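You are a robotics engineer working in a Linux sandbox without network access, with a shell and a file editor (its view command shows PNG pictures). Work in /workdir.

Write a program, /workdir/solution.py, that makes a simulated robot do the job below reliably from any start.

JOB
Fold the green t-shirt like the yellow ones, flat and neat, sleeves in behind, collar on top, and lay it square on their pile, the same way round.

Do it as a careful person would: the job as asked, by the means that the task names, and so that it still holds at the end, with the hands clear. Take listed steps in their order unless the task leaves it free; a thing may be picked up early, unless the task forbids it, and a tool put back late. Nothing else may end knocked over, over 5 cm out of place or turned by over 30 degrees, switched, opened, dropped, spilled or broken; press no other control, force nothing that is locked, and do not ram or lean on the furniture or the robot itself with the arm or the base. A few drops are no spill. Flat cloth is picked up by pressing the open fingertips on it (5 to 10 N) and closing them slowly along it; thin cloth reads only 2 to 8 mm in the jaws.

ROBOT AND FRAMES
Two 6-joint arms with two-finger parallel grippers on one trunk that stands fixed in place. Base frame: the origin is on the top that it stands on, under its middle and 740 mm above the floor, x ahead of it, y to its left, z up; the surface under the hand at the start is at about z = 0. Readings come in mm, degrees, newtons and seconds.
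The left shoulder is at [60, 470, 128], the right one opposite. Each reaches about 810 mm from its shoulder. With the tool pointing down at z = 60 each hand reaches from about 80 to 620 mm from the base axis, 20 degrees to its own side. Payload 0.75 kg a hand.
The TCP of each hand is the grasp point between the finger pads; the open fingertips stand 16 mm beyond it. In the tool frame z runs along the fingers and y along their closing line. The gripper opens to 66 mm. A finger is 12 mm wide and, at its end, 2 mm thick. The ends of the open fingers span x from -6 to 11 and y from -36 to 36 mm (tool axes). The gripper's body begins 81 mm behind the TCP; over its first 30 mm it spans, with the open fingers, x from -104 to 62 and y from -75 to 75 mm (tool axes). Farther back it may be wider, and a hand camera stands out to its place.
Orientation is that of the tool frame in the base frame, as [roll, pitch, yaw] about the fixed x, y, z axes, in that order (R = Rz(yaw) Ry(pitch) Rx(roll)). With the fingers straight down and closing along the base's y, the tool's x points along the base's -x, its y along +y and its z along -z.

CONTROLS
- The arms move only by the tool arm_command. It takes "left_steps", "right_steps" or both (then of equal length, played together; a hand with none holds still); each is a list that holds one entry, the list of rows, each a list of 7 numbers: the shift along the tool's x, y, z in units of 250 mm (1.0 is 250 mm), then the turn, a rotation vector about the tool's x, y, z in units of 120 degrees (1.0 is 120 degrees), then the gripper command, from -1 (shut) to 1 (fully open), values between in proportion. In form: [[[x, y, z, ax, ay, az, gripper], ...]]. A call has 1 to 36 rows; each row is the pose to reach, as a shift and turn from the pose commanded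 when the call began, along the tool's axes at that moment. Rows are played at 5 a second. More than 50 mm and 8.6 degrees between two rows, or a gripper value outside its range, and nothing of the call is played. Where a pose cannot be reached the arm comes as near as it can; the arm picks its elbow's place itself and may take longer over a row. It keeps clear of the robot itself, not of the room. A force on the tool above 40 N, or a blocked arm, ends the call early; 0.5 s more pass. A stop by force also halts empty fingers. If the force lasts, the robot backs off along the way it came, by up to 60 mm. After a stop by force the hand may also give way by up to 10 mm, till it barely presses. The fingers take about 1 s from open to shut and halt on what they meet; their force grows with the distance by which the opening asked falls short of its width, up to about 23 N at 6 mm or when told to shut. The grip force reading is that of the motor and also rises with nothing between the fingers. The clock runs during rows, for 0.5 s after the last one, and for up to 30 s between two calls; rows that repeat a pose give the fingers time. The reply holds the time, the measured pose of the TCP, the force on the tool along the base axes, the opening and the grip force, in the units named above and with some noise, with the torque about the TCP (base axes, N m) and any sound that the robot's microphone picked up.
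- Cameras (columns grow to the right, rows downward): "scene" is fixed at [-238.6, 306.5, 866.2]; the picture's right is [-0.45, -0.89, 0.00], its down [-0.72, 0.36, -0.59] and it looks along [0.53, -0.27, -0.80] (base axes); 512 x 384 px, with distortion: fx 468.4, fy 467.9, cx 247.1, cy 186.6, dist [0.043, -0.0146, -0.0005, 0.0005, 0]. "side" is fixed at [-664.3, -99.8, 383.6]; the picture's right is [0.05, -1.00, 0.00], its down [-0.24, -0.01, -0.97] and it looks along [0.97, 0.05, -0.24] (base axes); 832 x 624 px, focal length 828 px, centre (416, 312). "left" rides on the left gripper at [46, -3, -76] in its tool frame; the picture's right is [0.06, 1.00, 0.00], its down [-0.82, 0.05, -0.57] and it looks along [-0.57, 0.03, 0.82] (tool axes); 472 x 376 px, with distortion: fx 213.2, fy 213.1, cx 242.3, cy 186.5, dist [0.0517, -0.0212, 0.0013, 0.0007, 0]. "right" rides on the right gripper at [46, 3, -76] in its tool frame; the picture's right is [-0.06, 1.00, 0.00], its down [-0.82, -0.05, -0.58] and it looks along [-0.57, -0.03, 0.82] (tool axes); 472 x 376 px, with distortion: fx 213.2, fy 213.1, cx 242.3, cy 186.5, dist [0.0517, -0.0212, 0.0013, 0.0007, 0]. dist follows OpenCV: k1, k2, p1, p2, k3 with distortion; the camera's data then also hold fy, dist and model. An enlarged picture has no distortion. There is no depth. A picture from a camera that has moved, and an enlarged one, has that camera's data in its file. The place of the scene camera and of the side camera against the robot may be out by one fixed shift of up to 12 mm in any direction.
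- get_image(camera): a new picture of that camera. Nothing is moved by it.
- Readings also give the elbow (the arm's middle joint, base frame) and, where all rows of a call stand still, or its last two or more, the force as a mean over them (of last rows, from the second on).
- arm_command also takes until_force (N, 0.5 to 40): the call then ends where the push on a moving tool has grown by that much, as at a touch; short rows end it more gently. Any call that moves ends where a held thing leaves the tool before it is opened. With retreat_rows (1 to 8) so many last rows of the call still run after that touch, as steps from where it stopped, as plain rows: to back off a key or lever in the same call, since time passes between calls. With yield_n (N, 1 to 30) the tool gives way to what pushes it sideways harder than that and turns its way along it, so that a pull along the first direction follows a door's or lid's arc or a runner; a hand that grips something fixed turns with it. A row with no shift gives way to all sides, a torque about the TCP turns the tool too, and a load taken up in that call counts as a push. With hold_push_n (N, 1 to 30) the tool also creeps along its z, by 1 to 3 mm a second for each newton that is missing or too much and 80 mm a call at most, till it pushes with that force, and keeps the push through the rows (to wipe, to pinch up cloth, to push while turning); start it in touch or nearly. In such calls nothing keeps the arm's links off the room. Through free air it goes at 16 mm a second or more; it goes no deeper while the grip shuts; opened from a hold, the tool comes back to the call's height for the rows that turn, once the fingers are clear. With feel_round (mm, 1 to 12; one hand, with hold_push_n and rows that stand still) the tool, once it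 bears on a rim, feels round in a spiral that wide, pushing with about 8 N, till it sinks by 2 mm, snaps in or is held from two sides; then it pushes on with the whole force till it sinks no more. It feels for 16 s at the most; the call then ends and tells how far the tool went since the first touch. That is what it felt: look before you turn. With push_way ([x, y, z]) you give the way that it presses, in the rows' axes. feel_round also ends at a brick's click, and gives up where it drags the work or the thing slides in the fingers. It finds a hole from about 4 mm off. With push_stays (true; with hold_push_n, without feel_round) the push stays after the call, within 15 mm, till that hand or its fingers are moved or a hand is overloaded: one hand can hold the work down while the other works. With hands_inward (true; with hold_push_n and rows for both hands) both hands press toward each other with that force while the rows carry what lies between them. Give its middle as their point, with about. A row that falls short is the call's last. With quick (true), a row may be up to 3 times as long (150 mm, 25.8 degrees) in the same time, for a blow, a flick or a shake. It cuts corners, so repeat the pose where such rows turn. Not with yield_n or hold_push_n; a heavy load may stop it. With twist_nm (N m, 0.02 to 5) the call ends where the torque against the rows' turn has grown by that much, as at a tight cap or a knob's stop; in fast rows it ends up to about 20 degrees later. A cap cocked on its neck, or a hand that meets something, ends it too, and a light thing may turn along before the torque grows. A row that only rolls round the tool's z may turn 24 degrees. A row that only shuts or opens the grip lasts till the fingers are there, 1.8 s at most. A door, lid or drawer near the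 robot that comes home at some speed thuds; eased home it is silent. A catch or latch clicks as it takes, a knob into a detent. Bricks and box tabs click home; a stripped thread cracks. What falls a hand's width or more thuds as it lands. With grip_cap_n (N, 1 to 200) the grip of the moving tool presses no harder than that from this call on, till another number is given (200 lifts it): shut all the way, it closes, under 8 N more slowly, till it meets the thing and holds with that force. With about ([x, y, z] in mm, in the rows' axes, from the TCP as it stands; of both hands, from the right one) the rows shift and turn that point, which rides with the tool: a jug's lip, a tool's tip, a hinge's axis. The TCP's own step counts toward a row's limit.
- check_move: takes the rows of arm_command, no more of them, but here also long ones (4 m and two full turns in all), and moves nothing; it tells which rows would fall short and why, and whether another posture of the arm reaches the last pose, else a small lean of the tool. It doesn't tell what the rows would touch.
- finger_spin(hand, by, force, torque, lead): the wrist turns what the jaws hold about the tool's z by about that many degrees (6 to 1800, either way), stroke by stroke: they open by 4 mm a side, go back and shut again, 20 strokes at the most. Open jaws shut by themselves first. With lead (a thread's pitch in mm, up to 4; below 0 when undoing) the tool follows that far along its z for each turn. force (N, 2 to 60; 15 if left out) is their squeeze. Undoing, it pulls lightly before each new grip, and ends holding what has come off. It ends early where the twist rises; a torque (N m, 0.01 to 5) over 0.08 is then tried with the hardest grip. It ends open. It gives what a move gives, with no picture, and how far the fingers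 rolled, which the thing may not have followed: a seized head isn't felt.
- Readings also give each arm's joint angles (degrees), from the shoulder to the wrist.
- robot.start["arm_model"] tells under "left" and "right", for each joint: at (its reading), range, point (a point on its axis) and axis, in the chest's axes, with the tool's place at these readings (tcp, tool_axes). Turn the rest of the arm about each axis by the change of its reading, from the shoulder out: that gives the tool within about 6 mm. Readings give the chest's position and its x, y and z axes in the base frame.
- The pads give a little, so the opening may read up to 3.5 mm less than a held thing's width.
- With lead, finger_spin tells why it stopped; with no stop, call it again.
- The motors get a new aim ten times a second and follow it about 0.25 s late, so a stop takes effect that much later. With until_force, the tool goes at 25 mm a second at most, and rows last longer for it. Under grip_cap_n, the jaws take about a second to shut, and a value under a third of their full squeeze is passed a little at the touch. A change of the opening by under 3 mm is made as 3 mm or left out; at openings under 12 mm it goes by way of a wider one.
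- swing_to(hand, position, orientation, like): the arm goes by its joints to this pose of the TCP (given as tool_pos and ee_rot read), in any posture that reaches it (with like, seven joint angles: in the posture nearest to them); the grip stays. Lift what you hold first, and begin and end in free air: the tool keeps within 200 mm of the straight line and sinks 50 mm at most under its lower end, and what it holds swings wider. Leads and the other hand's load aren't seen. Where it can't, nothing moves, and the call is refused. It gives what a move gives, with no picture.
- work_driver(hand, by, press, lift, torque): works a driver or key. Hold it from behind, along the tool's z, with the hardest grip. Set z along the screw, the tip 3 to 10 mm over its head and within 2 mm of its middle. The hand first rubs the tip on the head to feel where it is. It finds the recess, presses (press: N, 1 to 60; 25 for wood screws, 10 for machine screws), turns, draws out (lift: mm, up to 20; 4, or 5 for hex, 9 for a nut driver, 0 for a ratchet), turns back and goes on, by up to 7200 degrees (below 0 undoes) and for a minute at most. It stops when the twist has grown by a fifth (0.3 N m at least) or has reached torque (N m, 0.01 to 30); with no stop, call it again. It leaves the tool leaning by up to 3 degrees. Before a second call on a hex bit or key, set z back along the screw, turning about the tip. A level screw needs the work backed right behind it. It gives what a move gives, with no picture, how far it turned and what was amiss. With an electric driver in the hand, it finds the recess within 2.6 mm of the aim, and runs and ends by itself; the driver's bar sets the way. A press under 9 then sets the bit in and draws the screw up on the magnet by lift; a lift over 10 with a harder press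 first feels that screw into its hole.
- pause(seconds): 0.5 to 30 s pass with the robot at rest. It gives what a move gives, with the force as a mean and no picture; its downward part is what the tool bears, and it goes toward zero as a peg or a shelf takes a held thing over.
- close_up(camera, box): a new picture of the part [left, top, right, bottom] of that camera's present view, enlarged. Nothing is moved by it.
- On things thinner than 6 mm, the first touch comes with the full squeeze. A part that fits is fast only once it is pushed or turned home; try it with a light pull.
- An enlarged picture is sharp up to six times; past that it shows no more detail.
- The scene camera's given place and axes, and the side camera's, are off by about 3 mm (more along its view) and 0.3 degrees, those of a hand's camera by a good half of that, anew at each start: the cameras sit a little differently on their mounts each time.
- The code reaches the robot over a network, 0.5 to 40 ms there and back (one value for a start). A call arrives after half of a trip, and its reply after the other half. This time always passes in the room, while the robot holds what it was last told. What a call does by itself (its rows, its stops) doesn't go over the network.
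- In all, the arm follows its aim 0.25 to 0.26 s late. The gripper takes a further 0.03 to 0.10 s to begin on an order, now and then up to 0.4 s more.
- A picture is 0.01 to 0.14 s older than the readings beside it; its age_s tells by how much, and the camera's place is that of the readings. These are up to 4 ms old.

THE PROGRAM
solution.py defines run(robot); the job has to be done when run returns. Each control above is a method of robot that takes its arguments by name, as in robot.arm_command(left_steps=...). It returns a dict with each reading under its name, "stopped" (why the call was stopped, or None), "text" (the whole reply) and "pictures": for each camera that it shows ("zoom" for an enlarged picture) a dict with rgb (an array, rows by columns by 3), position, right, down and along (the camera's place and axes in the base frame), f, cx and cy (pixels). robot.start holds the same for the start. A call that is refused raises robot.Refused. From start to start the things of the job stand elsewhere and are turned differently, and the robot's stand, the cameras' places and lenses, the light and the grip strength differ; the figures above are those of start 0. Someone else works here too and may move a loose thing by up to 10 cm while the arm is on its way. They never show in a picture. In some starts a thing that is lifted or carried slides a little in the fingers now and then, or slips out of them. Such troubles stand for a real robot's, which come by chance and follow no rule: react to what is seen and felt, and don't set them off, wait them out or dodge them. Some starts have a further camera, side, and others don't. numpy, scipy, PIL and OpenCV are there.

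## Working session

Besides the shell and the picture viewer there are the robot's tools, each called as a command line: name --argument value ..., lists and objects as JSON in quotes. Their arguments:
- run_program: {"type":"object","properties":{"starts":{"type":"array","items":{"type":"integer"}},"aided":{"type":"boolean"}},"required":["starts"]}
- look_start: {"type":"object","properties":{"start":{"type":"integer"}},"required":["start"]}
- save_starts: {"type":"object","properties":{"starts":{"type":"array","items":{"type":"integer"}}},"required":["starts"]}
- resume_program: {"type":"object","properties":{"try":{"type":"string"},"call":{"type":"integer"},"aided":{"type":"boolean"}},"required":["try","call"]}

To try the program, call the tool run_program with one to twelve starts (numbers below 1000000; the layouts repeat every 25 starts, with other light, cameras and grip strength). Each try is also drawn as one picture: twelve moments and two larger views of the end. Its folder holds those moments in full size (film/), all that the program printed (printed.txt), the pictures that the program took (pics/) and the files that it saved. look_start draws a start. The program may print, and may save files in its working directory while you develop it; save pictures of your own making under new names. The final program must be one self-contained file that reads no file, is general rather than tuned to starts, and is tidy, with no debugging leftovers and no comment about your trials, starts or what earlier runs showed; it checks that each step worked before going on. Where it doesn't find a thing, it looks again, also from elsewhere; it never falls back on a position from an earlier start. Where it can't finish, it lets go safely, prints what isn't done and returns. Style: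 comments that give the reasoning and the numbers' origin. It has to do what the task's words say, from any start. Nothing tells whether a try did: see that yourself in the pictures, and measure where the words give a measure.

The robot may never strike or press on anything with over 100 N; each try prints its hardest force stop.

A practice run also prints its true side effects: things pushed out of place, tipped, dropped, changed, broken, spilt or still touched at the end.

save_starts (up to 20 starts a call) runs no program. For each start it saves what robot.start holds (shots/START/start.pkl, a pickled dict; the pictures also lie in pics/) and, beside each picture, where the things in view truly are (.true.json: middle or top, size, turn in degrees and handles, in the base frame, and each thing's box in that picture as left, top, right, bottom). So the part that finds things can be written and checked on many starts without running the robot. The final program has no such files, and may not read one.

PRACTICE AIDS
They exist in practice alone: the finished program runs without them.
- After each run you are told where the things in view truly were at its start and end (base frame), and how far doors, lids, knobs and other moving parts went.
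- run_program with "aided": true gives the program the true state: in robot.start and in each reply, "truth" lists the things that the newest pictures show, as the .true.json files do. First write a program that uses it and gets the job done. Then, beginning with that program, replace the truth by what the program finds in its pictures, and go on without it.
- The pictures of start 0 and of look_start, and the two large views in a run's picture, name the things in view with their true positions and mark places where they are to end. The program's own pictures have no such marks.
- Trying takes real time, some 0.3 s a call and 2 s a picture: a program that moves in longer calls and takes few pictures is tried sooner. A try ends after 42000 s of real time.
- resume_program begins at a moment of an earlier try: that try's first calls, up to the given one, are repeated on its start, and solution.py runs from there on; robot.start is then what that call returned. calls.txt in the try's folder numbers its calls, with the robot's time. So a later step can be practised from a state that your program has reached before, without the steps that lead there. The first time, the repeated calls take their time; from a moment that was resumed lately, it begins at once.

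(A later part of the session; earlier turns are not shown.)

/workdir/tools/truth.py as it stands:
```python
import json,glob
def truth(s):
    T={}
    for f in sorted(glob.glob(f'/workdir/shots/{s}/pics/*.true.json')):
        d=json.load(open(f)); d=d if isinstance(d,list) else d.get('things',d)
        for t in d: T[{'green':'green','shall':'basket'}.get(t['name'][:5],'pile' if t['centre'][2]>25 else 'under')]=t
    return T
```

```bash
cd /workdir; cat src/b_kin.py src/d_view.py src/e_see.py src/h_shirt.py
```

```text
# ---------------------------------------------------------------- kinematics
# Lengths and joint ranges are those of robot.start["arm_model"]. The upper arm is bent, so the
# line from shoulder to elbow leans 11.3 degrees more than the shoulder joint reads.
SHOULDER = {h: np.array([60., 470. * SIDE[h], 128.]) for h in HANDS}
UPPER_ARM, FOREARM, HAND, CRANK = 305.9, 300., 200., 11.3
# The elbow is kept 20 degrees short of straight, where the arm would crawl.
JOINT_MIN = np.array([-175, -104, 22, -175, -105, -175])
JOINT_MAX = np.array([175, 70, 178, 175, 126, 175])
OPEN, FINGERTIP = 66., 16.    # full opening; how far the fingertips stand beyond the TCP


def rot_y(degrees):
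    c, s = unit(degrees)
    return np.array([[c, 0, s], [0, 1, 0], [-s, 0, c]])


def rot_z(degrees):
    c, s = unit(degrees)
    return np.array([[c, -s, 0], [s, c, 0], [0, 0, 1]])


def forward(hand, q):
    """TCP and tool axes (as columns) at the joint angles q."""
    base = rot_z(q[0])
    fore = base @ rot_y(q[1] + q[2])
    axes = fore @ rot_z(q[3]) @ rot_y(q[4]) @ rot_z(q[5])
    elbow = SHOULDER[hand] + UPPER_ARM * (base @ rot_y(q[1] + CRANK))[:, 2]
    return elbow + FOREARM * fore[:, 2] + HAND * axes[:, 2], axes


def inverse(hand, pos, axes):
    """Joint angles (elbow up) for a pose of the TCP, or None where it is out of reach."""
    wrist = pos - HAND * axes[:, 2] - SHOULDER[hand]
    out = np.hypot(wrist[0], wrist[1])
    span = np.hypot(out, wrist[2])
    if not 60 < span < UPPER_ARM + FOREARM:
        return None
    at_shoulder = np.arccos((UPPER_ARM ** 2 + span ** 2 - FOREARM ** 2) / (2 * UPPER_ARM * span))
    at_elbow = np.arccos((UPPER_ARM ** 2 + FOREARM ** 2 - span ** 2) / (2 * UPPER_ARM * FOREARM))
    q0 = heading(wrist)
    q1 = np.degrees(np.arctan2(out, wrist[2]) - at_shoulder) - CRANK
    q2 = 180 - np.degrees(at_elbow) + CRANK
    rest = (rot_z(q0) @ rot_y(q1 + q2)).T @ axes
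    q3 = wrap(heading(rest[:2, 2]), 180)
    rest = rot_z(q3).T @ rest
    return np.array([q0, q1, q2, q3, heading(rest[[2, 0], 2]), heading(rest[1, [1, 0]])])


def in_reach(q):
    """Whether these joint angles exist and keep 2 degrees off the stops."""
    return q is not None and min((q - JOINT_MIN).min(), (JOINT_MAX - q).min()) > 2


def joint_angles(hand, reading):
    """The six moving joints as forward() counts them; the left arm's rolls read mirrored."""
    q = np.array(reading[hand + '_joint angles'], float)[[0, 1, 3, 4, 5, 6]]
    q[[0, 3, 5]] *= -SIDE[hand]
    return q


def azimuth(hand, pos):
    return heading(np.subtract(pos[:2], SHOULDER[hand][:2]))


def tool_axes(yaw, lean=0.):
    """Fingers down and closing across the heading yaw, then leant to point along that heading."""
    return rot_z(yaw) @ rot_y(180 - lean)


def turned(axes, rotvec_degrees):
    return Rot.from_rotvec(rotvec_degrees, degrees=True).as_matrix() @ axes


# ------------------------------------------------------------------- cameras
class View:
    """One picture and the place of its camera."""

    def __init__(self, camera, picture, reading):
        self.camera, self.rgb = camera, picture['rgb']
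        self.focal = np.array([picture['f'], picture.get('fy') or picture['f']], float)
        self.centre = np.array([picture['cx'], picture['cy']], float)
        self.dist = np.array(np.zeros(5) if picture.get('dist') is None else picture['dist'], float)
        self.given = (np.array(picture['position'], float),
                      np.array([picture[k] for k in ('right', 'down', 'along')], float).T)
        self.pos, self.axes = self.given
        self.clear = np.ones(self.rgb.shape[:2], np.uint8)
        if camera in HANDS:
            self.joints = joint_angles(camera, reading)
            tcp, tool = forward(camera, self.joints)
            self.mount = tool.T @ (self.pos - tcp), tool.T @ self.axes
            self.hide_fingers(reading[camera + '_gripper_width'])

    def hide_fingers(self, opening):
        """Blank the hand's own fingers: two wedges from the fingertips to the picture's rim."""
        rows, cols = self.clear.shape
        offset, axes = self.mount
        for side in (-1, 1):
            tip = (np.array([0, side * (opening / 2 - 7), 16]) - offset) @ axes
            u, v = tip[:2] / tip[2] * self.focal + self.centre - (0, 26)
            inner = u + side * 0.3 * (rows - v) * (opening > 15)
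            wedge = [(u, v), (u + side * cols, v + 10), (u + side * cols, rows), (inner, rows)]
            cv2.fillPoly(self.clear, [np.int32(wedge)], 0)

    def correct(self, error):
        """Place the camera by its error: turn (3), shift (3) and the arm's joint offsets (6)."""
        pos, axes = self.given
        if self.camera in HANDS:
            tcp, tool = forward(self.camera, self.joints + error[6:])
            pos, axes = tcp + tool @ self.mount[0], tool @ self.mount[1]
        self.pos = pos + axes @ error[3:6]
        self.axes = axes @ turned(np.eye(3), error[:3])

    def pixels(self, points):
        """Where points show in the picture; far outside it for those that are not in view."""
        p = ((points - self.pos) @ self.axes).astype(np.float32)
        depth = np.maximum(p[..., 2], 1)
        x, y = p[..., 0] / depth, p[..., 1] / depth
        r2 = np.minimum(x * x + y * y, 9)
        k1, k2, p1, p2, k3 = self.dist.astype(np.float32)
        gain = 1 + r2 * (k1 + r2 * (k2 + r2 * k3))
        uv = np.stack([x * gain + 2 * p1 * x * y + p2 * (r2 + 2 * x * x),
                       y * gain + 2 * p2 * x * y + p1 * (r2 + 2 * y * y)], -1)
        uv = (uv * self.focal + self.centre).astype(np.float32)
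        uv[(p[..., 2] < 1) | (r2 > 2.6)] = -1000    # beyond the corners the lens model folds back
        return uv

    def rays(self, uv):
        """Unit rays through pixels, in the camera's own axes."""
        matrix = np.array([[self.focal[0], 0, self.centre[0]],
                           [0, self.focal[1], self.centre[1]], [0, 0, 1]])
        xy = cv2.undistortPoints(np.float64(uv).reshape(-1, 1, 2), matrix, self.dist).reshape(-1, 2)
        ray = np.c_[xy, np.ones(len(xy))]
        return ray / norm(ray)[:, None]

    def sample(self, points):
        """The colours at a grid of points, and which of these points are in the clear picture."""
        uv = self.pixels(points)
        rgb = cv2.remap(self.rgb, uv, None, cv2.INTER_LINEAR, borderMode=cv2.BORDER_REPLICATE)
        return rgb.astype(np.float32), cv2.remap(self.clear, uv, None, cv2.INTER_NEAREST) > 0


def plane(xs, ys, zs):
    """A grid of points; one of the three coordinates is a single number."""
    return np.stack(np.meshgrid(xs, ys, zs, indexing='ij'), -1).squeeze().astype(np.float32)


def landmarks(view, grid):
    """SIFT features of a view that is first flattened on a plane, so that all views look alike."""
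    rgb, seen = view.sample(grid)
    seen = cv2.erode(np.uint8(seen & (rgb.max(-1) > 40)), np.ones((7, 7), np.uint8))
    # Blue shows wood grain and mortar best; the logarithm evens out the cameras' brightness.
    grey = np.uint8(np.clip(70 * np.log(rgb @ np.float32([.15, .3, .75]) + 10) - 140, 0, 255))
    keys, looks = cv2.SIFT_create(600, contrastThreshold=0.008).detectAndCompute(grey, seen)
    if len(keys) < 3:
        return None
    spots = np.float32([k.pt for k in keys])[:, None]
    points = cv2.remap(grid, spots, None, cv2.INTER_LINEAR)[:, 0]
    return points, view.rays(view.pixels(points)), looks


def matches(views, grid, gate):
    """Pairs of like features at most gate apart on the plane: view, view, ray, ray in each row."""
    marks = [(i, m) for i, m in enumerate(landmarks(v, grid) for v in views) if m]
    found = [np.zeros((0, 8))]
    for n, (i, (points_i, rays_i, looks_i)) in enumerate(marks):
        for j, (points_j, rays_j, looks_j) in marks[:n]:
            unlike = (looks_i ** 2).sum(1)[:, None] + (looks_j ** 2).sum(1) - 2 * looks_i @ looks_j.T
            apart = (points_i ** 2).sum(1)[:, None] + (points_j ** 2).sum(1) - 2 * points_i @ points_j.T
            unlike[apart > gate ** 2] = 1e6
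            best = unlike.argmin(1)
            first, second = np.partition(unlike, 1, axis=1)[:, :2].T
            # Lowe's ratio test (0.7, squared), and each must be the other's best match.
            ok = (first < 0.5 * second) & (first < 220 ** 2)
            ok &= unlike.argmin(0)[best] == np.arange(len(best))
            found.append(np.c_[np.tile((i, j), (ok.sum(), 1)), rays_i[ok], rays_j[best[ok]]])
    return np.vstack(found)


def calibrate(views, wall):
    """Find each camera's error (see View.correct) by making all views agree with each other.

    The hands' cameras are turned by degrees against their readings, which is centimetres on the
    table. A constant offset in each joint explains that, and it tells where the fingers truly are.
    """
    cameras = sorted({v.camera for v in views})
    # Spreads to be expected: mounts as the robot's data give them, joints as far as they are off.
    hand = [.2] * 3 + [1.5] * 3 + [1.2, .7, .7, 3, 3, 4]
    fixed = [.25] * 3 + [5.] * 3
    spreads = [hand if c in HANDS else fixed for c in cameras]
    cuts, spread = np.cumsum([len(s) for s in spreads]), np.r_[np.concatenate(spreads), 30.]

    def apply(x):
        errors = dict(zip(cameras, np.split(x, cuts)))
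        for view in views:
            view.correct(errors[view.camera])
        return errors

    def misfit(x, pairs, on_wall):
        """How far, as an angle in hand-camera pixels, the two rays of each pair miss each other."""
        apply(x)
        pos, axes = np.array([v.pos for v in views]), np.array([v.axes for v in views])
        i, j = pairs[:, :2].astype(int).T
        a = np.einsum('nij,nj->ni', axes[i], pairs[:, 2:5])
        b = np.einsum('nij,nj->ni', axes[j], pairs[:, 5:8])
        base = pos[j] - pos[i]
        skew = (base * np.cross(a, b)).sum(1) / np.sqrt(
            (np.cross(base, a) ** 2 + np.cross(base, b) ** 2).sum(1) + 1)
        # Features on the wall must also meet in its plane; those on the table may be at any height.
        far_a = (wall + x[-1] - pos[i, 0]) / np.maximum(a[:, 0], .05)
        far_b = (wall + x[-1] - pos[j, 0]) / np.maximum(b[:, 0], .05)
        gap = (a * far_a[:, None] - b * far_b[:, None] - base)[:, 1:]
        gap *= (2 * np.clip(np.minimum(a[:, 0], b[:, 0]), .3, 1) / (far_a + far_b))[:, None]
        return 213 * np.where(on_wall[:, None], gap, np.c_[skew, 0 * skew])

    x = np.zeros(len(spread))
    # A second round on the corrected views needs only a narrow gate, which keeps like bricks apart.
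    for gate, scales in ((110, (20, 20, 10, 10, 5, 5, 3, 3, 2, 2)), (25, (3, 2, 1.5, 1.5, 1, 1))):
        apply(x)
        across = np.arange(-800, 800, 2.5)
        behind = matches(views, plane(wall + x[-1], across, np.arange(0, 600, 2.5)), gate)
        below = matches(views, plane(np.arange(-200, wall, 2.5), across, 10), gate + 15)
        pairs = np.vstack([behind, below])
        on_wall = np.arange(len(pairs)) < len(behind)
        for scale in scales:    # Gauss-Newton; false matches lose weight as the scale narrows
            miss = misfit(x, pairs, on_wall)
            slope = np.stack([(misfit(x + step, pairs, on_wall) - miss).ravel() / 1e-3
                              for step in 1e-3 * np.eye(len(x))], 1)
            weight = np.repeat((1 + (norm(miss) / scale) ** 2) ** -2, 2) / max(scale, 1.5) ** 2
            x -= np.linalg.solve(slope.T @ (slope * weight[:, None]) + np.diag(spread ** -2),
                                 slope.T @ (weight * miss.ravel()) + x / spread ** 2)
    agreeing = int((norm(misfit(x, pairs, on_wall)) < 1).sum())
    return apply(x), agreeing


# -------------------------------------------------------------------- seeing
CELL = 2.5    # mm; about what a hand camera resolves from 450 mm up
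MAP_X, MAP_Y = np.arange(-160, 800, CELL), np.arange(-560, 660, CELL)


def cells(points):
    """Row and column of plane points in a map of the table."""
    return (np.asarray(points, float) - (MAP_X[0], MAP_Y[0])) / CELL


def spots(mask):
    """The plane points of the set cells of a map."""
    return np.argwhere(mask) * CELL + (MAP_X[0], MAP_Y[0])


def lookup(table_map, points):
    return ndimage.map_coordinates(table_map, np.moveaxis(cells(points), -1, 0), order=1, mode='nearest')


def filled(polygon):
    mask = np.zeros((len(MAP_X), len(MAP_Y)), np.uint8)
    cv2.fillPoly(mask, [np.int32(np.round(16 * cells(polygon)[:, ::-1]))], 1, shift=4)
    return mask > 0


def signed_distance(mask):
    """mm to the outline of a mask, below zero inside it."""
    outside, inside = (cv2.distanceTransform(np.uint8(m), cv2.DIST_L2, cv2.DIST_MASK_PRECISE)
                       for m in (~mask, mask))
    return CELL * np.where(mask, .5 - inside, outside - .5)


def largest(mask, thinnest=3):
    """The largest patch of a mask, without holes and without parts thinner than so many cells."""
    mask = cv2.morphologyEx(np.uint8(mask), cv2.MORPH_OPEN, np.ones((thinnest, thinnest), np.uint8))
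    outlines = cv2.findContours(mask, cv2.RETR_EXTERNAL, cv2.CHAIN_APPROX_SIMPLE)[0]
    patch = np.zeros_like(mask)
    if outlines:
        cv2.drawContours(patch, [max(outlines, key=cv2.contourArea)], 0, 1, -1)
    return patch > 0


def tone(rgb):
    """Hue (0 red, 1 yellow), less its rise with brightness. It parts table, wall and yellow shirts."""
    return (rgb[..., 1] - rgb[..., 2]) / np.maximum(rgb[..., 0] - rgb[..., 2], 1) - 0.0016 * rgb[..., 0]


def saturation(rgb):
    return 1 - rgb.min(-1) / np.maximum(rgb.max(-1), 1)


def table_look(view):
    """Tone and saturation of the table in a view: cast and exposure differ from picture to picture."""
    rgb, seen = view.sample(plane(np.arange(-50, 560, 10), np.arange(-400, 400, 10), 0))
    wood = rgb[seen & (saturation(rgb) > .3) & (rgb[..., 0] > np.maximum(rgb[..., 1], 100))]
    # Below the median, since a part of these samples may lie on the yellow shirts.
    return (np.percentile(tone(wood), 40), np.median(saturation(wood))) if len(wood) > 50 else None


def greenness(rgb, table=None):
    """+1 on the shirt, -1 off it: nothing else on the table is more green than both red and blue."""
    excess = (rgb[..., 1] - np.maximum(rgb[..., 0], rgb[..., 2] + 3)) / (rgb[..., 1] + 10)
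    return np.clip(excess / 0.08, -1, 1)


def yellowness(rgb, table):
    """The yellow shirts' tone lies 0.13 to 0.2 above the table's; dark pixels have no sure tone."""
    score = np.clip((tone(rgb) - table[0] - 0.08) / 0.03, -1, 1)
    vivid = (saturation(rgb) > 0.65 * table[1]) & (rgb[..., 0] > np.maximum(rgb[..., 1], 110))
    return np.where(vivid, score, -1)


def paleness(rgb, table):
    """The basket has less than half the table's saturation."""
    return np.where((saturation(rgb) < 0.62 * table[1]) & (rgb[..., 0] >= rgb[..., 1] - 5), 1., -1.)


def bareness(rgb, table):
    """The wall's tone lies 0.12 below the table's, and the wall is darker."""
    return np.clip((tone(rgb) + 0.0016 * (rgb[..., 0] - 200) - table[0] + 0.12) / 0.04, -1, 1)


def fuse(views, measure, height):
    """A map of a measure (-1 to 1) on the level plane at that height; 0 where nothing was seen."""
    grid = plane(MAP_X, MAP_Y, height)
    total, weights = np.zeros(grid.shape[:2], np.float32), 1e-5
    for view in views:
        table = table_look(view)
        if table is None and measure is not greenness:
            continue
        rgb, seen = view.sample(grid)
        score = measure(rgb, table)
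        # The robot is black or dark grey: it hides the table rather than tells about it.
        bright = rgb.max(-1)
        robot = (bright < 30) | ((bright < 110) & (saturation(rgb) < .3)) | (rgb[..., 2] > rgb[..., 1])
        seen &= ~(robot & (score < .5))
        # Near and steep views count most: they are the sharpest and err least with height.
        ray = grid - np.float32(view.pos)
        far2 = (ray * ray).sum(-1)
        weight = seen * (view.focal[0] ** 2 * ray[..., 2] ** 4 / far2 ** 3) ** 1.5
        total, weights = total + weight * score, weights + weight
    return np.float32(total / weights)


def far_edge(views):
    """x of the table's far edge, where the wall begins."""
    profile = fuse(views, bareness, 0)[:, abs(MAP_Y + 80) < 260].mean(1)
    return MAP_X[np.cumsum(profile * (MAP_X > 350)).argmax()]


def shading(view, grid):
    """Fine shading without the overall brightness, and where it is in view."""
    rgb, seen = view.sample(grid)
    light = np.log(rgb.sum(-1) + 20)
    return cv2.GaussianBlur(light, (0, 0), 1) - cv2.GaussianBlur(light, (0, 0), 4), seen


class Pile:
    """The top yellow shirt: middle, heading of its collar, length, width and the height of its top."""

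    def __init__(self, views, known=None):
        self.top = known.top if known else 40.
        self.find_outline(views)
        if known:
            self.heading = known.heading + wrap(self.heading - known.heading, 180)
            return
        steep = [v for v in views if v.camera in HANDS
                 and norm(v.pos[:2] - self.middle) < 1.2 * (v.pos[2] - self.top)]
        self.top = max(np.arange(15., 100, 2), key=lambda z: self.agreement(steep, z))
        self.find_outline(views)
        # The collar is the only marked shading on the shirt.
        marks, count = 0, 1e-3
        for texture, seen in (shading(view, self.grid(self.top)) for view in steep):
            seen = ndimage.binary_erosion(seen, iterations=6, border_value=1)
            marks, count = marks + (abs(texture) * seen).sum(1), count + seen.sum(1)
        ends = np.array_split(marks / count, 3) if steep else [np.zeros(1)] * 3
        if ends[0].mean() > ends[2].mean():
            self.heading = wrap(self.heading + 180)

    def find_outline(self, views):
        yellow = fuse(views, yellowness, self.top)
        core = largest(cv2.GaussianBlur(yellow, (0, 0), 1) > 0, 15)
        # The core is free of streaks of light grain; the collar's tips lie within 15 mm of it.
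        points = spots(largest((yellow > 0) & (signed_distance(core) < 15)))
        if len(points) * CELL ** 2 < 100 ** 2:
            raise Setback('the yellow pile is not in view')
        _, size, turn = cv2.minAreaRect(np.float32(points))
        self.heading = wrap(turn + 90 * (size[1] > size[0]), 180)
        low, high = np.percentile(placed(points, 0, -self.heading), (.3, 99.7), axis=0)
        self.middle = placed((low + high) / 2, 0, self.heading)
        self.length, self.width = high - low + CELL

    def grid(self, height):
        """Points on the shirt, 25 mm in from its edges."""
        half = np.array([self.length, self.width]) / 2 - 25
        grid = plane(np.arange(-half[0], half[0], 1.5), np.arange(-half[1], half[1], 1.5), height)
        grid[..., :2] = placed(grid[..., :2], self.middle, self.heading)
        return grid

    def agreement(self, views, height):
        """How well the views' shading coincides at that height; it is best at the true top."""
        layers = [np.clip(texture, -.05, .05) * seen
                  for texture, seen in (shading(v, self.grid(height)) for v in views)]
        return (sum(layers) ** 2 - sum(layer ** 2 for layer in layers)).sum() if layers else 0

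    def outline(self, margin=0.):
        half = np.array([self.length, self.width]) / 2 + margin
        return placed(half * [(1, 1), (-1, 1), (-1, -1), (1, -1)], self.middle, self.heading)


# ----------------------------------------------------------------- the shirt
# Its own frame: a runs from the hem to the collar, b across. It is laid with the collar to the
# robot's left, so b > 0 is the near side. The outline was measured on the shirt lying flat.
HEM, ARMPIT, CUFF, SLEEVE = np.array([(0., 143.), (285., 143.), (255., 195.), (341., 247.)])
SHOULDER_SEAM, COLLAR_TIP, NAPE = np.array([(400., 143.), (440., 50.), (428., 0.)])
HALF_OUTLINE = np.array([HEM * (1, 0), HEM, ARMPIT, CUFF, SLEEVE, SHOULDER_SEAM, COLLAR_TIP, NAPE])
FAR = np.array([1, -1])    # mirrors a point to the far side
INSET = 15.                # a corner is pinched this far in from its tip
# The points by which a side is held, near side: the left hand has the sleeve, the right one the hem.
HELD = {'left': SLEEVE + INSET * unit(-105), 'right': HEM + INSET * unit(-45)}
OUTWARD = {'left': 75., 'right': 135.}


def along(points, spacing=8.):
    """Evenly spread points on a line through the given ones."""
    return np.vstack([np.linspace(a, b, int(norm(b - a) / spacing) + 1, endpoint=False)
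                      for a, b in zip(points, points[1:])])


def middle_of(mask):
    """A finder: a point well inside the cloth, near its middle. Any yaw will do."""
    depth = -signed_distance(mask)
    inner = spots(depth >= min(depth.max(), 30))
    xy = inner[norm(inner - spots(mask).mean(0)).argmin()]
    return xy, azimuth('left', xy)


def corner_toward(direction, near, radius):
    """A finder for the cloth's outermost corner toward a heading, within radius of a point."""
    def find(mask):
        points = spots(mask)
        close = points[norm(points - near) < radius]
        if len(close) < 30:
            raise Setback('a corner of the shirt is not where it should be')
        reach = close @ unit(direction)
        tip = close[reach.argmax()]
        tip = close[(reach > reach.max() - CELL) & (norm(close - tip) < 12)].mean(0)
        outward = heading(tip - points[norm(points - tip) < 40].mean(0))
        return tip - INSET * unit(outward), outward
    return find


class Lie:
    """How the shirt lies: the origin and heading of its own frame on the table."""

    def __init__(self, origin, turn):
        self.origin, self.turn = origin, turn

    def world(self, points):
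        return placed(points, self.origin, self.turn)

    def own(self, points):
        return placed(points - self.origin, 0, -self.turn)

    def fitted(self, mask, rim):
        """The lie near this one that puts the points rim on the mask's outline, and their misses."""
        distance = signed_distance(mask)

        def misses(x):
            return lookup(distance, placed(rim - rim.mean(0), x[:2], x[2] / 3))

        x = np.r_[self.world(rim.mean(0)), self.turn * 3]    # a degree moves the rim by about 3 mm
        for scale in (25, 4):
            x = optimize.least_squares(misses, x, loss='cauchy', f_scale=scale, diff_step=1e-3).x
        return Lie(placed(-rim.mean(0), x[:2], x[2] / 3), x[2] / 3), misses(x)

    def edges(self, mask, stations):
        """The least and the greatest b of the cloth at each of these values of a."""
        across = np.arange(-300., 300)
        on = lookup(np.float32(mask), self.world(plane(stations, across, 0)[..., :2])) > .5
        return across[on.argmax(1)], across[::-1][on[:, ::-1].argmax(1)]
```

```bash
cd /workdir; cat dev/hooks.py dev/aided1.py; cat tools/sim.py
```

```text
# ---- development hooks
import pickle, time, os, re, functools
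np.set_printoptions(precision=0, suppress=True, linewidth=250)
LOG = open('log.txt', 'w'); T0 = time.time(); DEV = {'robot': None, 'n': 0, 'truth': None, 'depth': 0, 'folder': None}
_m = re.search(r'start(\d+)', os.getcwd()); START = int(_m.group(1)) if _m else 0
def log(*a): print(*a, file=LOG, flush=True)
def now(): return DEV['folder'].arms.reading['time'] if DEV['folder'] else 0
def note_truth(r):
    for t in r.get('truth') or []:
        if 'green' in t['name']: DEV['truth'] = t
        elif 'yellow' in t['name'] and t['centre'][2] > 25: DEV['pile'] = t
def tstr():
    t = DEV['truth']
    return '' if not t else f"corners {np.round(t['own_corners']).astype(int).tolist()} neck {np.round(t['neck']).astype(int).tolist()} open {t.get('lies_open')} top {t.get('top_z')}"
class Spy:
    def __init__(s, robot): s.r = robot; s.start = robot.start; s.Refused = robot.Refused; s.calls = 0
    def arm_command(s, **k):
        k.update(EXTRA); t = time.time(); r = s.r.arm_command(**k); s.calls += 1
        n = len(next(v for q, v in k.items() if q.endswith('steps'))[0])
        log('  ' * DEV['depth'] + f"#{s.calls} t={r['time']:.1f} rows {n} real {time.time() - t:.0f}", *(f"{h[0]} {np.round(r[h + '_tool_pos'])} w {r[h + '_gripper_width']} g {r[h + '_grip_force']} Fz {r[h + '_ft_force'][2]:.0f}" for h in HANDS if h + '_steps' in k), r['stopped'] or '')
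        s.last = k; return r
    def get_image(s, camera):
        r = s.r.get_image(camera=camera); s.calls += 1; note_truth(r); return r
EXTRA = {}
def dump(tag, **k):
    f = DEV['folder']; DEV['n'] += 1
    pickle.dump(dict(tag=tag, t=now(), truth=DEV['truth'], pile=DEV.get('pile'), views=[dict(vars(v)) for v in f.views], **k), open(f"d{DEV['n']:03d}_{tag}.pkl", 'wb'))
def snap(tag):
    f = DEV['folder']; DEV['n'] += 1
    ims = [f.robot.get_image(camera=c)['pictures'][c]['rgb'] for c in ('scene', 'side') if c in f.robot.start['pictures']]
    ims = [cv2.resize(i, (i.shape[1] * 624 // i.shape[0], 624)) for i in ims]
    cv2.imwrite(f"s{DEV['n']:03d}_{tag}.jpg", np.hstack(ims)[..., ::-1]); log('  ' * DEV['depth'] + f"SNAP {DEV['n']} {tag}", tstr())
STACK = []
def plain(v):
    if isinstance(v, Lie): return ('lie', v.origin, v.turn)
    if isinstance(v, (tuple, list)): return [plain(x) for x in v]
    if isinstance(v, np.ndarray) and v.size > 12: return v
    return v
def brief(v):
    if isinstance(v, Lie): return f'Lie({np.round(v.origin)},{v.turn:.1f})'
    if isinstance(v, Pose): return f'P({np.round(v.tip)},y{v.yaw:.0f},l{v.lean:.0f})'
    if isinstance(v, dict): return '{' + ','.join(f'{k}:{brief(x)}' for k, x in v.items()) + '}'
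    if isinstance(v, (tuple, list)): return '(' + ','.join(brief(x) for x in v) + ')'
    if isinstance(v, np.ndarray): return str(np.round(v)) if v.size <= 12 else f'area {v.sum() * CELL ** 2:.0f}' if v.dtype == bool else f'abs50/90/max {np.percentile(abs(v), (50, 90, 100))}'
    if isinstance(v, (float, np.floating)): return f'{v:.1f}'
    return 'fn' if callable(v) else type(v).__name__ if isinstance(v, View) else str(v)
def trace(cls, name, dumps=False):
    fn = getattr(cls, name)
    @functools.wraps(fn)
    def wrapped(self, *a, **k):
        if isinstance(self, Skills): DEV['folder'] = self
        log('  ' * DEV['depth'] + f'> {name}', brief(a), f't={now():.0f} real={time.time() - T0:.0f}'); DEV['depth'] += 1; STACK.append(name); out = None
        try:
            out = fn(self, *a, **k); return out
        except Setback as e:
            if not getattr(e, 'seen', 0): e.seen = 1; log('  ' * DEV['depth'] + 'SETBACK', e)
            raise
        finally:
            DEV['depth'] -= 1; STACK.pop()
            if out is not None: log('  ' * DEV['depth'] + f'< {name}', brief(out))
            if dumps: dump(name, out=plain(out), args=[plain(x) for x in a if isinstance(x, (Lie, np.ndarray))], poses={h: vars(p) for h, p in DEV['folder'].arms.pose.items()})
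    setattr(cls, name, wrapped)
for _n, _f in list(vars(Folder).items()):
    if callable(_f) and _n not in ('fold_line', 'flap', 'near_side'): trace(Folder, _n, _n in ('inspect_flat', 'classify', 'fold_near_side', 'stack'))
for _n in ('get_bearings', 'survey', 'pinch', 'release', 'poses_for'): trace(Skills, _n, _n in ('get_bearings', 'survey', 'pinch'))
_move = Arms.move
def _snapping_move(self, *legs, **k):
    try: return _move(self, *legs, **k)
    finally:
        if STACK and STACK[-1] in SNAP_IN or STACK and STACK[-1] == 'pinch' and any(self.pose[h].opening == 0 and h in legs[-1] for h in HANDS) and 'step' in legs[-1]: snap(STACK[-1])
Arms.move = _snapping_move
SNAP_IN = {'trail', 'lift_both', 'lay_taut', 'lay_flat', 'turn_over', 'stack', 'release'}
_run = run
def run(robot):
    note_truth(robot.start); variant()
    _run(Spy(robot))
    snap('end'); f = DEV['folder']; log('PILE', vars(f.room.pile), DEV.get('pile')); log('END', now(), time.time() - T0, DEV['truth'])
def variant(): pass
# ---- truth-aided corner choice
def true_corners(): return np.array(DEV['truth']['own_corners'], float)
def held_corner(xyz):
    d = norm(true_corners() - xyz); return int(d.argmin()), d.min()
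def true_finder(k):
    C = true_corners(); out = heading(C[k, :2] - np.array(DEV['truth']['centre'][:2]))
    return corner_toward(out, C[k, :2], 45)
def take_one_side(self):
    for _ in range(3):
        lie = self.lay_taut(); self.pictures('scene')
        (kl, dl), (kr, dr) = (held_corner(self.arms.tip(h)) for h in HANDS); log('HELD', kl, round(dl), kr, round(dr))
        self.release(L); mask = self.survey(); self.classify(lie, mask); C = true_corners()
        for h in HANDS:
            try: log('NEAR', h, corner_toward(lie.turn + 180 - 40 * SIDE[h], lie.world((-300, SIDE[h] * 130)), 150)(mask), np.round(lie.own(C[:, :2])).tolist())
            except Setback: pass
        if dr > 60: raise Setback('right hand holds no corner')
        if kr < 2: return self.pinch({L: true_finder(3 - kr)})
        other = 5 - kr
        if kl != other or dl > 60:
            self.pinch({L: true_finder(other)}); continue
        self.release(R); self.rest(R)
        return self.pinch({L: true_finder(other), R: true_finder(3 - other)})
    raise Setback('no side')
Folder.take_one_side = take_one_side; trace(Folder, 'take_one_side')
"""Cheap stand-in world (one-layer cloth, no self-contact, ideal arms) for logic tests: sim.py START [seed]"""
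import sys, os, pickle, time, importlib.util, shutil, numpy as np, cv2
sys.path.insert(0,'/workdir/tools')
from truth import truth
from scipy.spatial import Delaunay
from scipy import sparse
from scipy.spatial.transform import Rotation as Rot
S=int(sys.argv[1]); SEED=int(sys.argv[2]) if len(sys.argv)>2 else 0
d=f'/tmp/sim/{SEED}_start{S}'; shutil.rmtree(d,ignore_errors=True); os.makedirs(d); os.chdir(d)
sp=importlib.util.spec_from_file_location('sol','/workdir/solution.py');M=importlib.util.module_from_spec(sp);sp.loader.exec_module(M)
M.calibrate=lambda views,wall:({v.camera:np.zeros(12 if v.camera in M.HANDS else 6) for v in views},999)
rng=np.random.default_rng(SEED+S*100); T=truth(S); TP=T.get('pile') or dict(centre=[58,-198],yaw=-68)
PC,PH=np.array(TP['centre'][:2],float),TP['yaw']+90; BK=np.array(T['basket']['centre'][:2]); FARX=BK[0]+180; MU=float(os.environ.get('MU',.5))
class Cloth:
    def __init__(s):
        out=np.vstack([M.HALF_OUTLINE[1:],(M.HALF_OUTLINE[1:-1]*[1,-1])[::-1]]); rim=M.along(np.vstack([out,out[:1]]),19); c=np.float32(out)
        g=np.array([(i*16.5,(j+.5*(i%2))*19) for i in range(32) for j in range(-16,17)]); g=g[[cv2.pointPolygonTest(c,tuple(map(float,p)),True)>9 for p in g]]
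        P=s.P=np.vstack([rim,g]); t=Delaunay(P).simplices; ar=lambda t:((P[t[:,1]]-P[t[:,0]])*(P[t[:,2]]-P[t[:,0]])[:,::-1]*[1,-1]).sum(1)/2
        t=t[[cv2.pointPolygonTest(c,tuple(map(float,p)),True)>1 for p in P[t].mean(1)]]; s.tri=t; A=abs(ar(t)); n=len(P); E={}
        for k,(a,b,c_) in enumerate(t):
            for i,j,o in((a,b,c_),(b,c_,a),(c_,a,b)): E.setdefault((min(i,j),max(i,j)),[]).append((o,k))
        e=np.array(list(E)); s.D=sparse.csr_matrix((np.tile([1.,-1],len(e)),(np.repeat(np.arange(len(e)),2),e.ravel())),(len(e),n)); s.DT=s.D.T.tocsr(); s.L=np.linalg.norm(s.D@P,axis=1)
        K=sparse.lil_matrix((n,n))
        for (i,j),os_ in E.items():
            if len(os_)==2:
                idx=[i,j,os_[0][0],os_[1][0]]; w=np.linalg.svd(np.c_[P[idx],np.ones(4)].T)[2][-1]; w=w/abs(w[2])*s.L[0]/(2*A[os_[0][1]]/np.linalg.norm(P[i]-P[j]))/s.L[0]
                K[np.ix_(idx,idx)]+=np.outer(w,w)*((P[i]-P[j])**2).sum()/(A[os_[0][1]]+A[os_[1][1]])*2
        s.K=K.tocsr()*9810*14**3*(A.sum()/n)**-1    # per unit node mass; bending length 20 mm
        s.k=2.2e6; s.x=np.c_[P,np.full(n,2.)]; s.v=0*s.x; s.pins={}; s.calm=0
        s.corner=[int(np.linalg.norm(P-p,axis=1).argmin()) for p in(M.HEM,M.HEM*[1,-1],M.SLEEVE*[1,-1],M.SLEEVE,M.NAPE)]
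    def ground(s):
        q=M.placed(s.x[:,:2]-PC,0,-PH); inside=np.minimum(110-abs(q[:,0]),90-abs(q[:,1])); return 2+np.clip(inside*2+20,0,38)
    def run(s,T,a,b):
        if not s.pins and s.calm>2: return
        dt=4e-4; n=int(T/dt); x,v=s.x,s.v; x0=x.copy()
        P=[(i,a[h][0]+loc@a[h][1].T,b[h][0]+loc@b[h][1].T) for h,(i,loc) in s.pins.items()]
        for k in range(n):
            if k%10==0: g=s.ground()
            dd=s.D@x; l=np.sqrt(np.einsum('ij,ij->i',dd,dd))+1e-6; w=s.k*(s.L/l-1); w[w>0]*=.3
            f=s.DT@(dd*w[:,None]-(s.D@v)*100)-s.K@x; f[:,2]-=9810; v+=dt*f; v*=1-dt*3
            push=np.clip((g-x[:,2])/dt,None,150)-v[:,2]; c=push>0
            if c.any():
                vt=v[c,:2]; sp=np.sqrt((vt*vt).sum(1))+1e-9; v[c,:2]=vt*np.maximum(1-MU*push[c]/sp,0)[:,None]; v[c,2]+=push[c]
            for i,p,q in P: v[i]=(p+(q-p)*(k+1)/n-x[i])/dt*.2
            x+=dt*v
        s.calm=s.calm+1 if abs(x-x0).max()<.5 and not s.pins else 0
class Refused(Exception): pass
class Robot:
    Refused=Refused
    def __init__(s):
        s.st=pickle.load(open(f'/workdir/shots/{S}/start.pkl','rb')); s.t=0; s.w={h:66. for h in M.HANDS}; s.c=c=Cloth(); s.frames=[]
        s.pose={h:(np.array(s.st[h+'_tool_pos']),Rot.from_euler('xyz',s.st[h+'_ee_rot'],degrees=True).as_matrix()) for h in M.HANDS}
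        s.mount={h:(s.pose[h][1].T@(s.st['pictures'][h]['position']-s.pose[h][0]),s.pose[h][1].T@np.array([s.st['pictures'][h][k] for k in('right','down','along')]).T) for h in M.HANDS}
        c.x[:,:2]=M.placed((c.P-[220,0])*[1,rng.choice([-1,1])],[1000,1000],rng.uniform(0,360)); i=int(np.linalg.norm(c.P-[rng.uniform(150,260),rng.uniform(-70,70)],axis=1).argmin()); c.pins['x']=([i],np.zeros((1,3))); p=c.x[i].copy(); I=np.eye(3)
        for dz,tt in((420,1.5),(0,1),(-380,1.5)): q=p+[0,0,dz]; c.run(tt,{'x':(p,I)},{'x':(q,I)}); p=q
        c.pins={}; c.x[:,:2]+=T['green']['centre'][:2]-c.x[:,:2].mean(0); c.run(.3,0,0)
        s.start=s.reading(); s.start['pictures']={k:s.picture(k) for k in('scene','left','right')}
    def reading(s):
        r=dict(time=s.t,stopped=None,text=''); x=s.c.x
        for h in M.HANDS:
            p,R=s.pose[h]; q=M.inverse(h,p,R); q[[0,3,5]]*=-M.SIDE[h]
            r.update({h+'_tool_pos':p.copy(),h+'_ee_rot':Rot.from_matrix(R).as_euler('xyz',degrees=True),h+'_gripper_width':3. if h in s.c.pins else round(s.w[h]),h+'_grip_force':0,h+'_ft_force':[0,0,0],h+'_joint angles':[q[0],q[1],0,*q[2:]]})
        r['truth']=[dict(name='green',centre=x.mean(0),own_corners=x[s.c.corner[:4]].copy(),neck=x[s.c.corner[4]].copy(),top_z=round(x[:,2].max()))]
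        return r
    def arm_command(s,**k):
        hs=[h for h in M.HANDS if h+'_steps' in k]; n=len(k[hs[0]+'_steps'][0]); assert 1<=n<=36; p0=dict(s.pose); s.cmd=getattr(s,'cmd',dict(s.pose)); p0=dict(s.cmd)
        for i in range(n):
            a=dict(s.pose); T=.2
            for h in hs:
                r=np.array(k[h+'_steps'][0][i]); p=p0[h][0]+p0[h][1]@r[:3]*250; R=p0[h][1]@Rot.from_rotvec(r[3:6]*120,degrees=True).as_matrix()
                assert np.linalg.norm(p-s.cmd[h][0])<=50 and np.degrees(Rot.from_matrix(R@s.cmd[h][1].T).magnitude())<=8.6 and abs(r[6])<=1
                s.cmd[h]=(p,R); tip=p+16*R[:,2]; s.pose[h]=(p+[0,0,max(0,3-tip[2])],R); w=(r[6]+1)*33
                if w!=s.w[h] and np.linalg.norm(p-a[h][0])<9: T=.6
                if w==0 and s.w[h]>0:
                    dist=np.linalg.norm((s.c.x-tip)*[1,1,.4],axis=1); idx=np.argsort(dist)[:4]; idx=idx[dist[idx]<15]
                    if len(idx): s.c.pins[h]=(idx,(s.c.x[idx]-s.pose[h][0])@R*[.7,.5,0]+[0,0,14])
                if w>0: s.c.pins.pop(h,None)
                s.w[h]=w
            s.c.run(T,a,s.pose); s.t+=T
        s.c.run(.5,s.pose,s.pose); s.t+=.5
        if s.c.calm<3: s.frames.append(s.top())
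        return s.reading()
    def picture(s,cam):
        pic=dict(s.st['pictures'][cam])
        if cam in M.HANDS:
            p,R=s.pose[cam]; A=R@s.mount[cam][1]; pic.update(position=p+R@s.mount[cam][0],right=A[:,0],down=A[:,1],along=A[:,2])
        v=M.View(cam,pic,s.reading()); H,W=pic['rgb'].shape[:2]
        if not hasattr(s,'rays'): s.rays={}
        if cam not in s.rays: s.rays[cam]=v.rays(np.mgrid[:H,:W][::-1].reshape(2,-1).T)
        ray=s.rays[cam]@v.axes.T; hit=lambda z:np.where(ray[:,2:]<-1e-3,v.pos[:2]+ray[:,:2]*((z-v.pos[2])/np.minimum(ray[:,2:],-1e-3)),9999)
        im=np.tile(np.uint8([140,80,60]),(H*W,1)); t=hit(0); im[(t[:,0]<FARX)&(t[:,0]>FARX-770)&(abs(t[:,1])<620)]=(215,160,90)
        for z in(20,45,70): im[(abs(hit(z)-BK)<[120,155]).all(1)]=(200,185,165)
        for z in(10,25,38): q=M.placed(hit(z)-PC,0,-PH); on=(abs(q)<[110,90]).all(1); im[on]=(215,182,80)
        im[on&(abs(np.hypot(q[:,0]-100,q[:,1])-52)<6)]=(180,143,60); im=im.reshape(H,W,3)
        uv=v.pixels(s.c.x)[s.c.tri]
        for tr in uv[(uv>-999).all((1,2))]: cv2.fillConvexPoly(im,np.int32(tr*16),(60,125,75),shift=4)
        im[cv2.erode(1-v.clear,np.ones((9,9),np.uint8))>0]=25; pic['rgb']=im; return pic
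    def get_image(s,camera): r=s.reading(); r['pictures']={camera:s.picture(camera)}; return r
    def top(s):
        im=np.full((400,400,3),60,np.uint8); px=lambda p:np.int32((np.array([480,730])-np.asarray(p)[...,1::-1])/2.3)
        cv2.line(im,tuple(px([FARX,500])),tuple(px([FARX,-500])),(0,0,200)); cv2.circle(im,tuple(px([0,0])),20,(0,0,0),-1)
        cv2.fillPoly(im,[px(M.placed([[110,90],[-110,90],[-110,-90],[110,-90]],PC,PH))],(60,180,200)); cv2.rectangle(im,tuple(px(BK-[120,155])),tuple(px(BK+[120,155])),(200,200,200),-1)
        X=s.c.x[s.c.tri]; nz=np.cross(X[:,1]-X[:,0],X[:,2]-X[:,0]); nz=nz[:,2]/np.linalg.norm(nz,axis=1); cnt=np.zeros((400,400),np.uint8)
        for k in np.argsort(X[...,2].mean(1)): z=X[k,:,2].mean(); cv2.fillConvexPoly(im,px(X[k]),(int(60+z*.35),int(110+60*abs(nz[k])),20) if nz[k]>0 else (int(60+z*.35),int(110+60*abs(nz[k])),140))
        for i,k in enumerate(s.c.corner): cv2.putText(im,'HHSSn'[i],tuple(px(s.c.x[k])+[-4,4]),0,.4,(255,255,255))
        for h in M.HANDS:
            q=M.inverse(h,*s.pose[h])
            for c_,r in zip(*M.body(h,q)): cv2.circle(im,tuple(px(c_)),int(r/2.3),(0,0,0),1)
        cv2.putText(im,f'{s.t:.0f} '+'/'.join(getattr(M,'STACK',[])[-2:]),(3,392),0,.42,(255,255,255)); return im
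r=Robot(); t=time.time(); M.LOOP=24
if os.environ.get('FLAT'):
    def flat(f):
        lie=M.Lie(np.array([400.+(S in(10,24,13,27))*90,-250]),95); r.c.x[:,:2]=lie.world(r.c.P); r.c.x[:,2]=r.c.ground(); r.c.v*=0
        M.DEV['folder']=f; f.survey(); f.pinch(f.near_side(lie))
    M.Folder.take_far_corners=flat; M.Folder.take_one_side=lambda f:0; M.ATTEMPTS=1
try: M.run(r)
finally:
    from montage import montage
    F=[f for i,f in enumerate(r.frames)]
    cv2.imwrite('film.png',montage(F,10,(200,200)) if len(F)>30 else montage(F,6,(330,330))); pickle.dump(F,open('frames.pkl','wb'))
    q=M.placed(r.c.x[:,:2]-PC,0,-PH); print(S,SEED,'robot s',round(r.t),'real',round(time.time()-t),'extent on pile',q.min(0).round(),q.max(0).round(),'neck',q[r.c.corner[4]].round(),'hems',q[r.c.corner[:2]].round().tolist())
```

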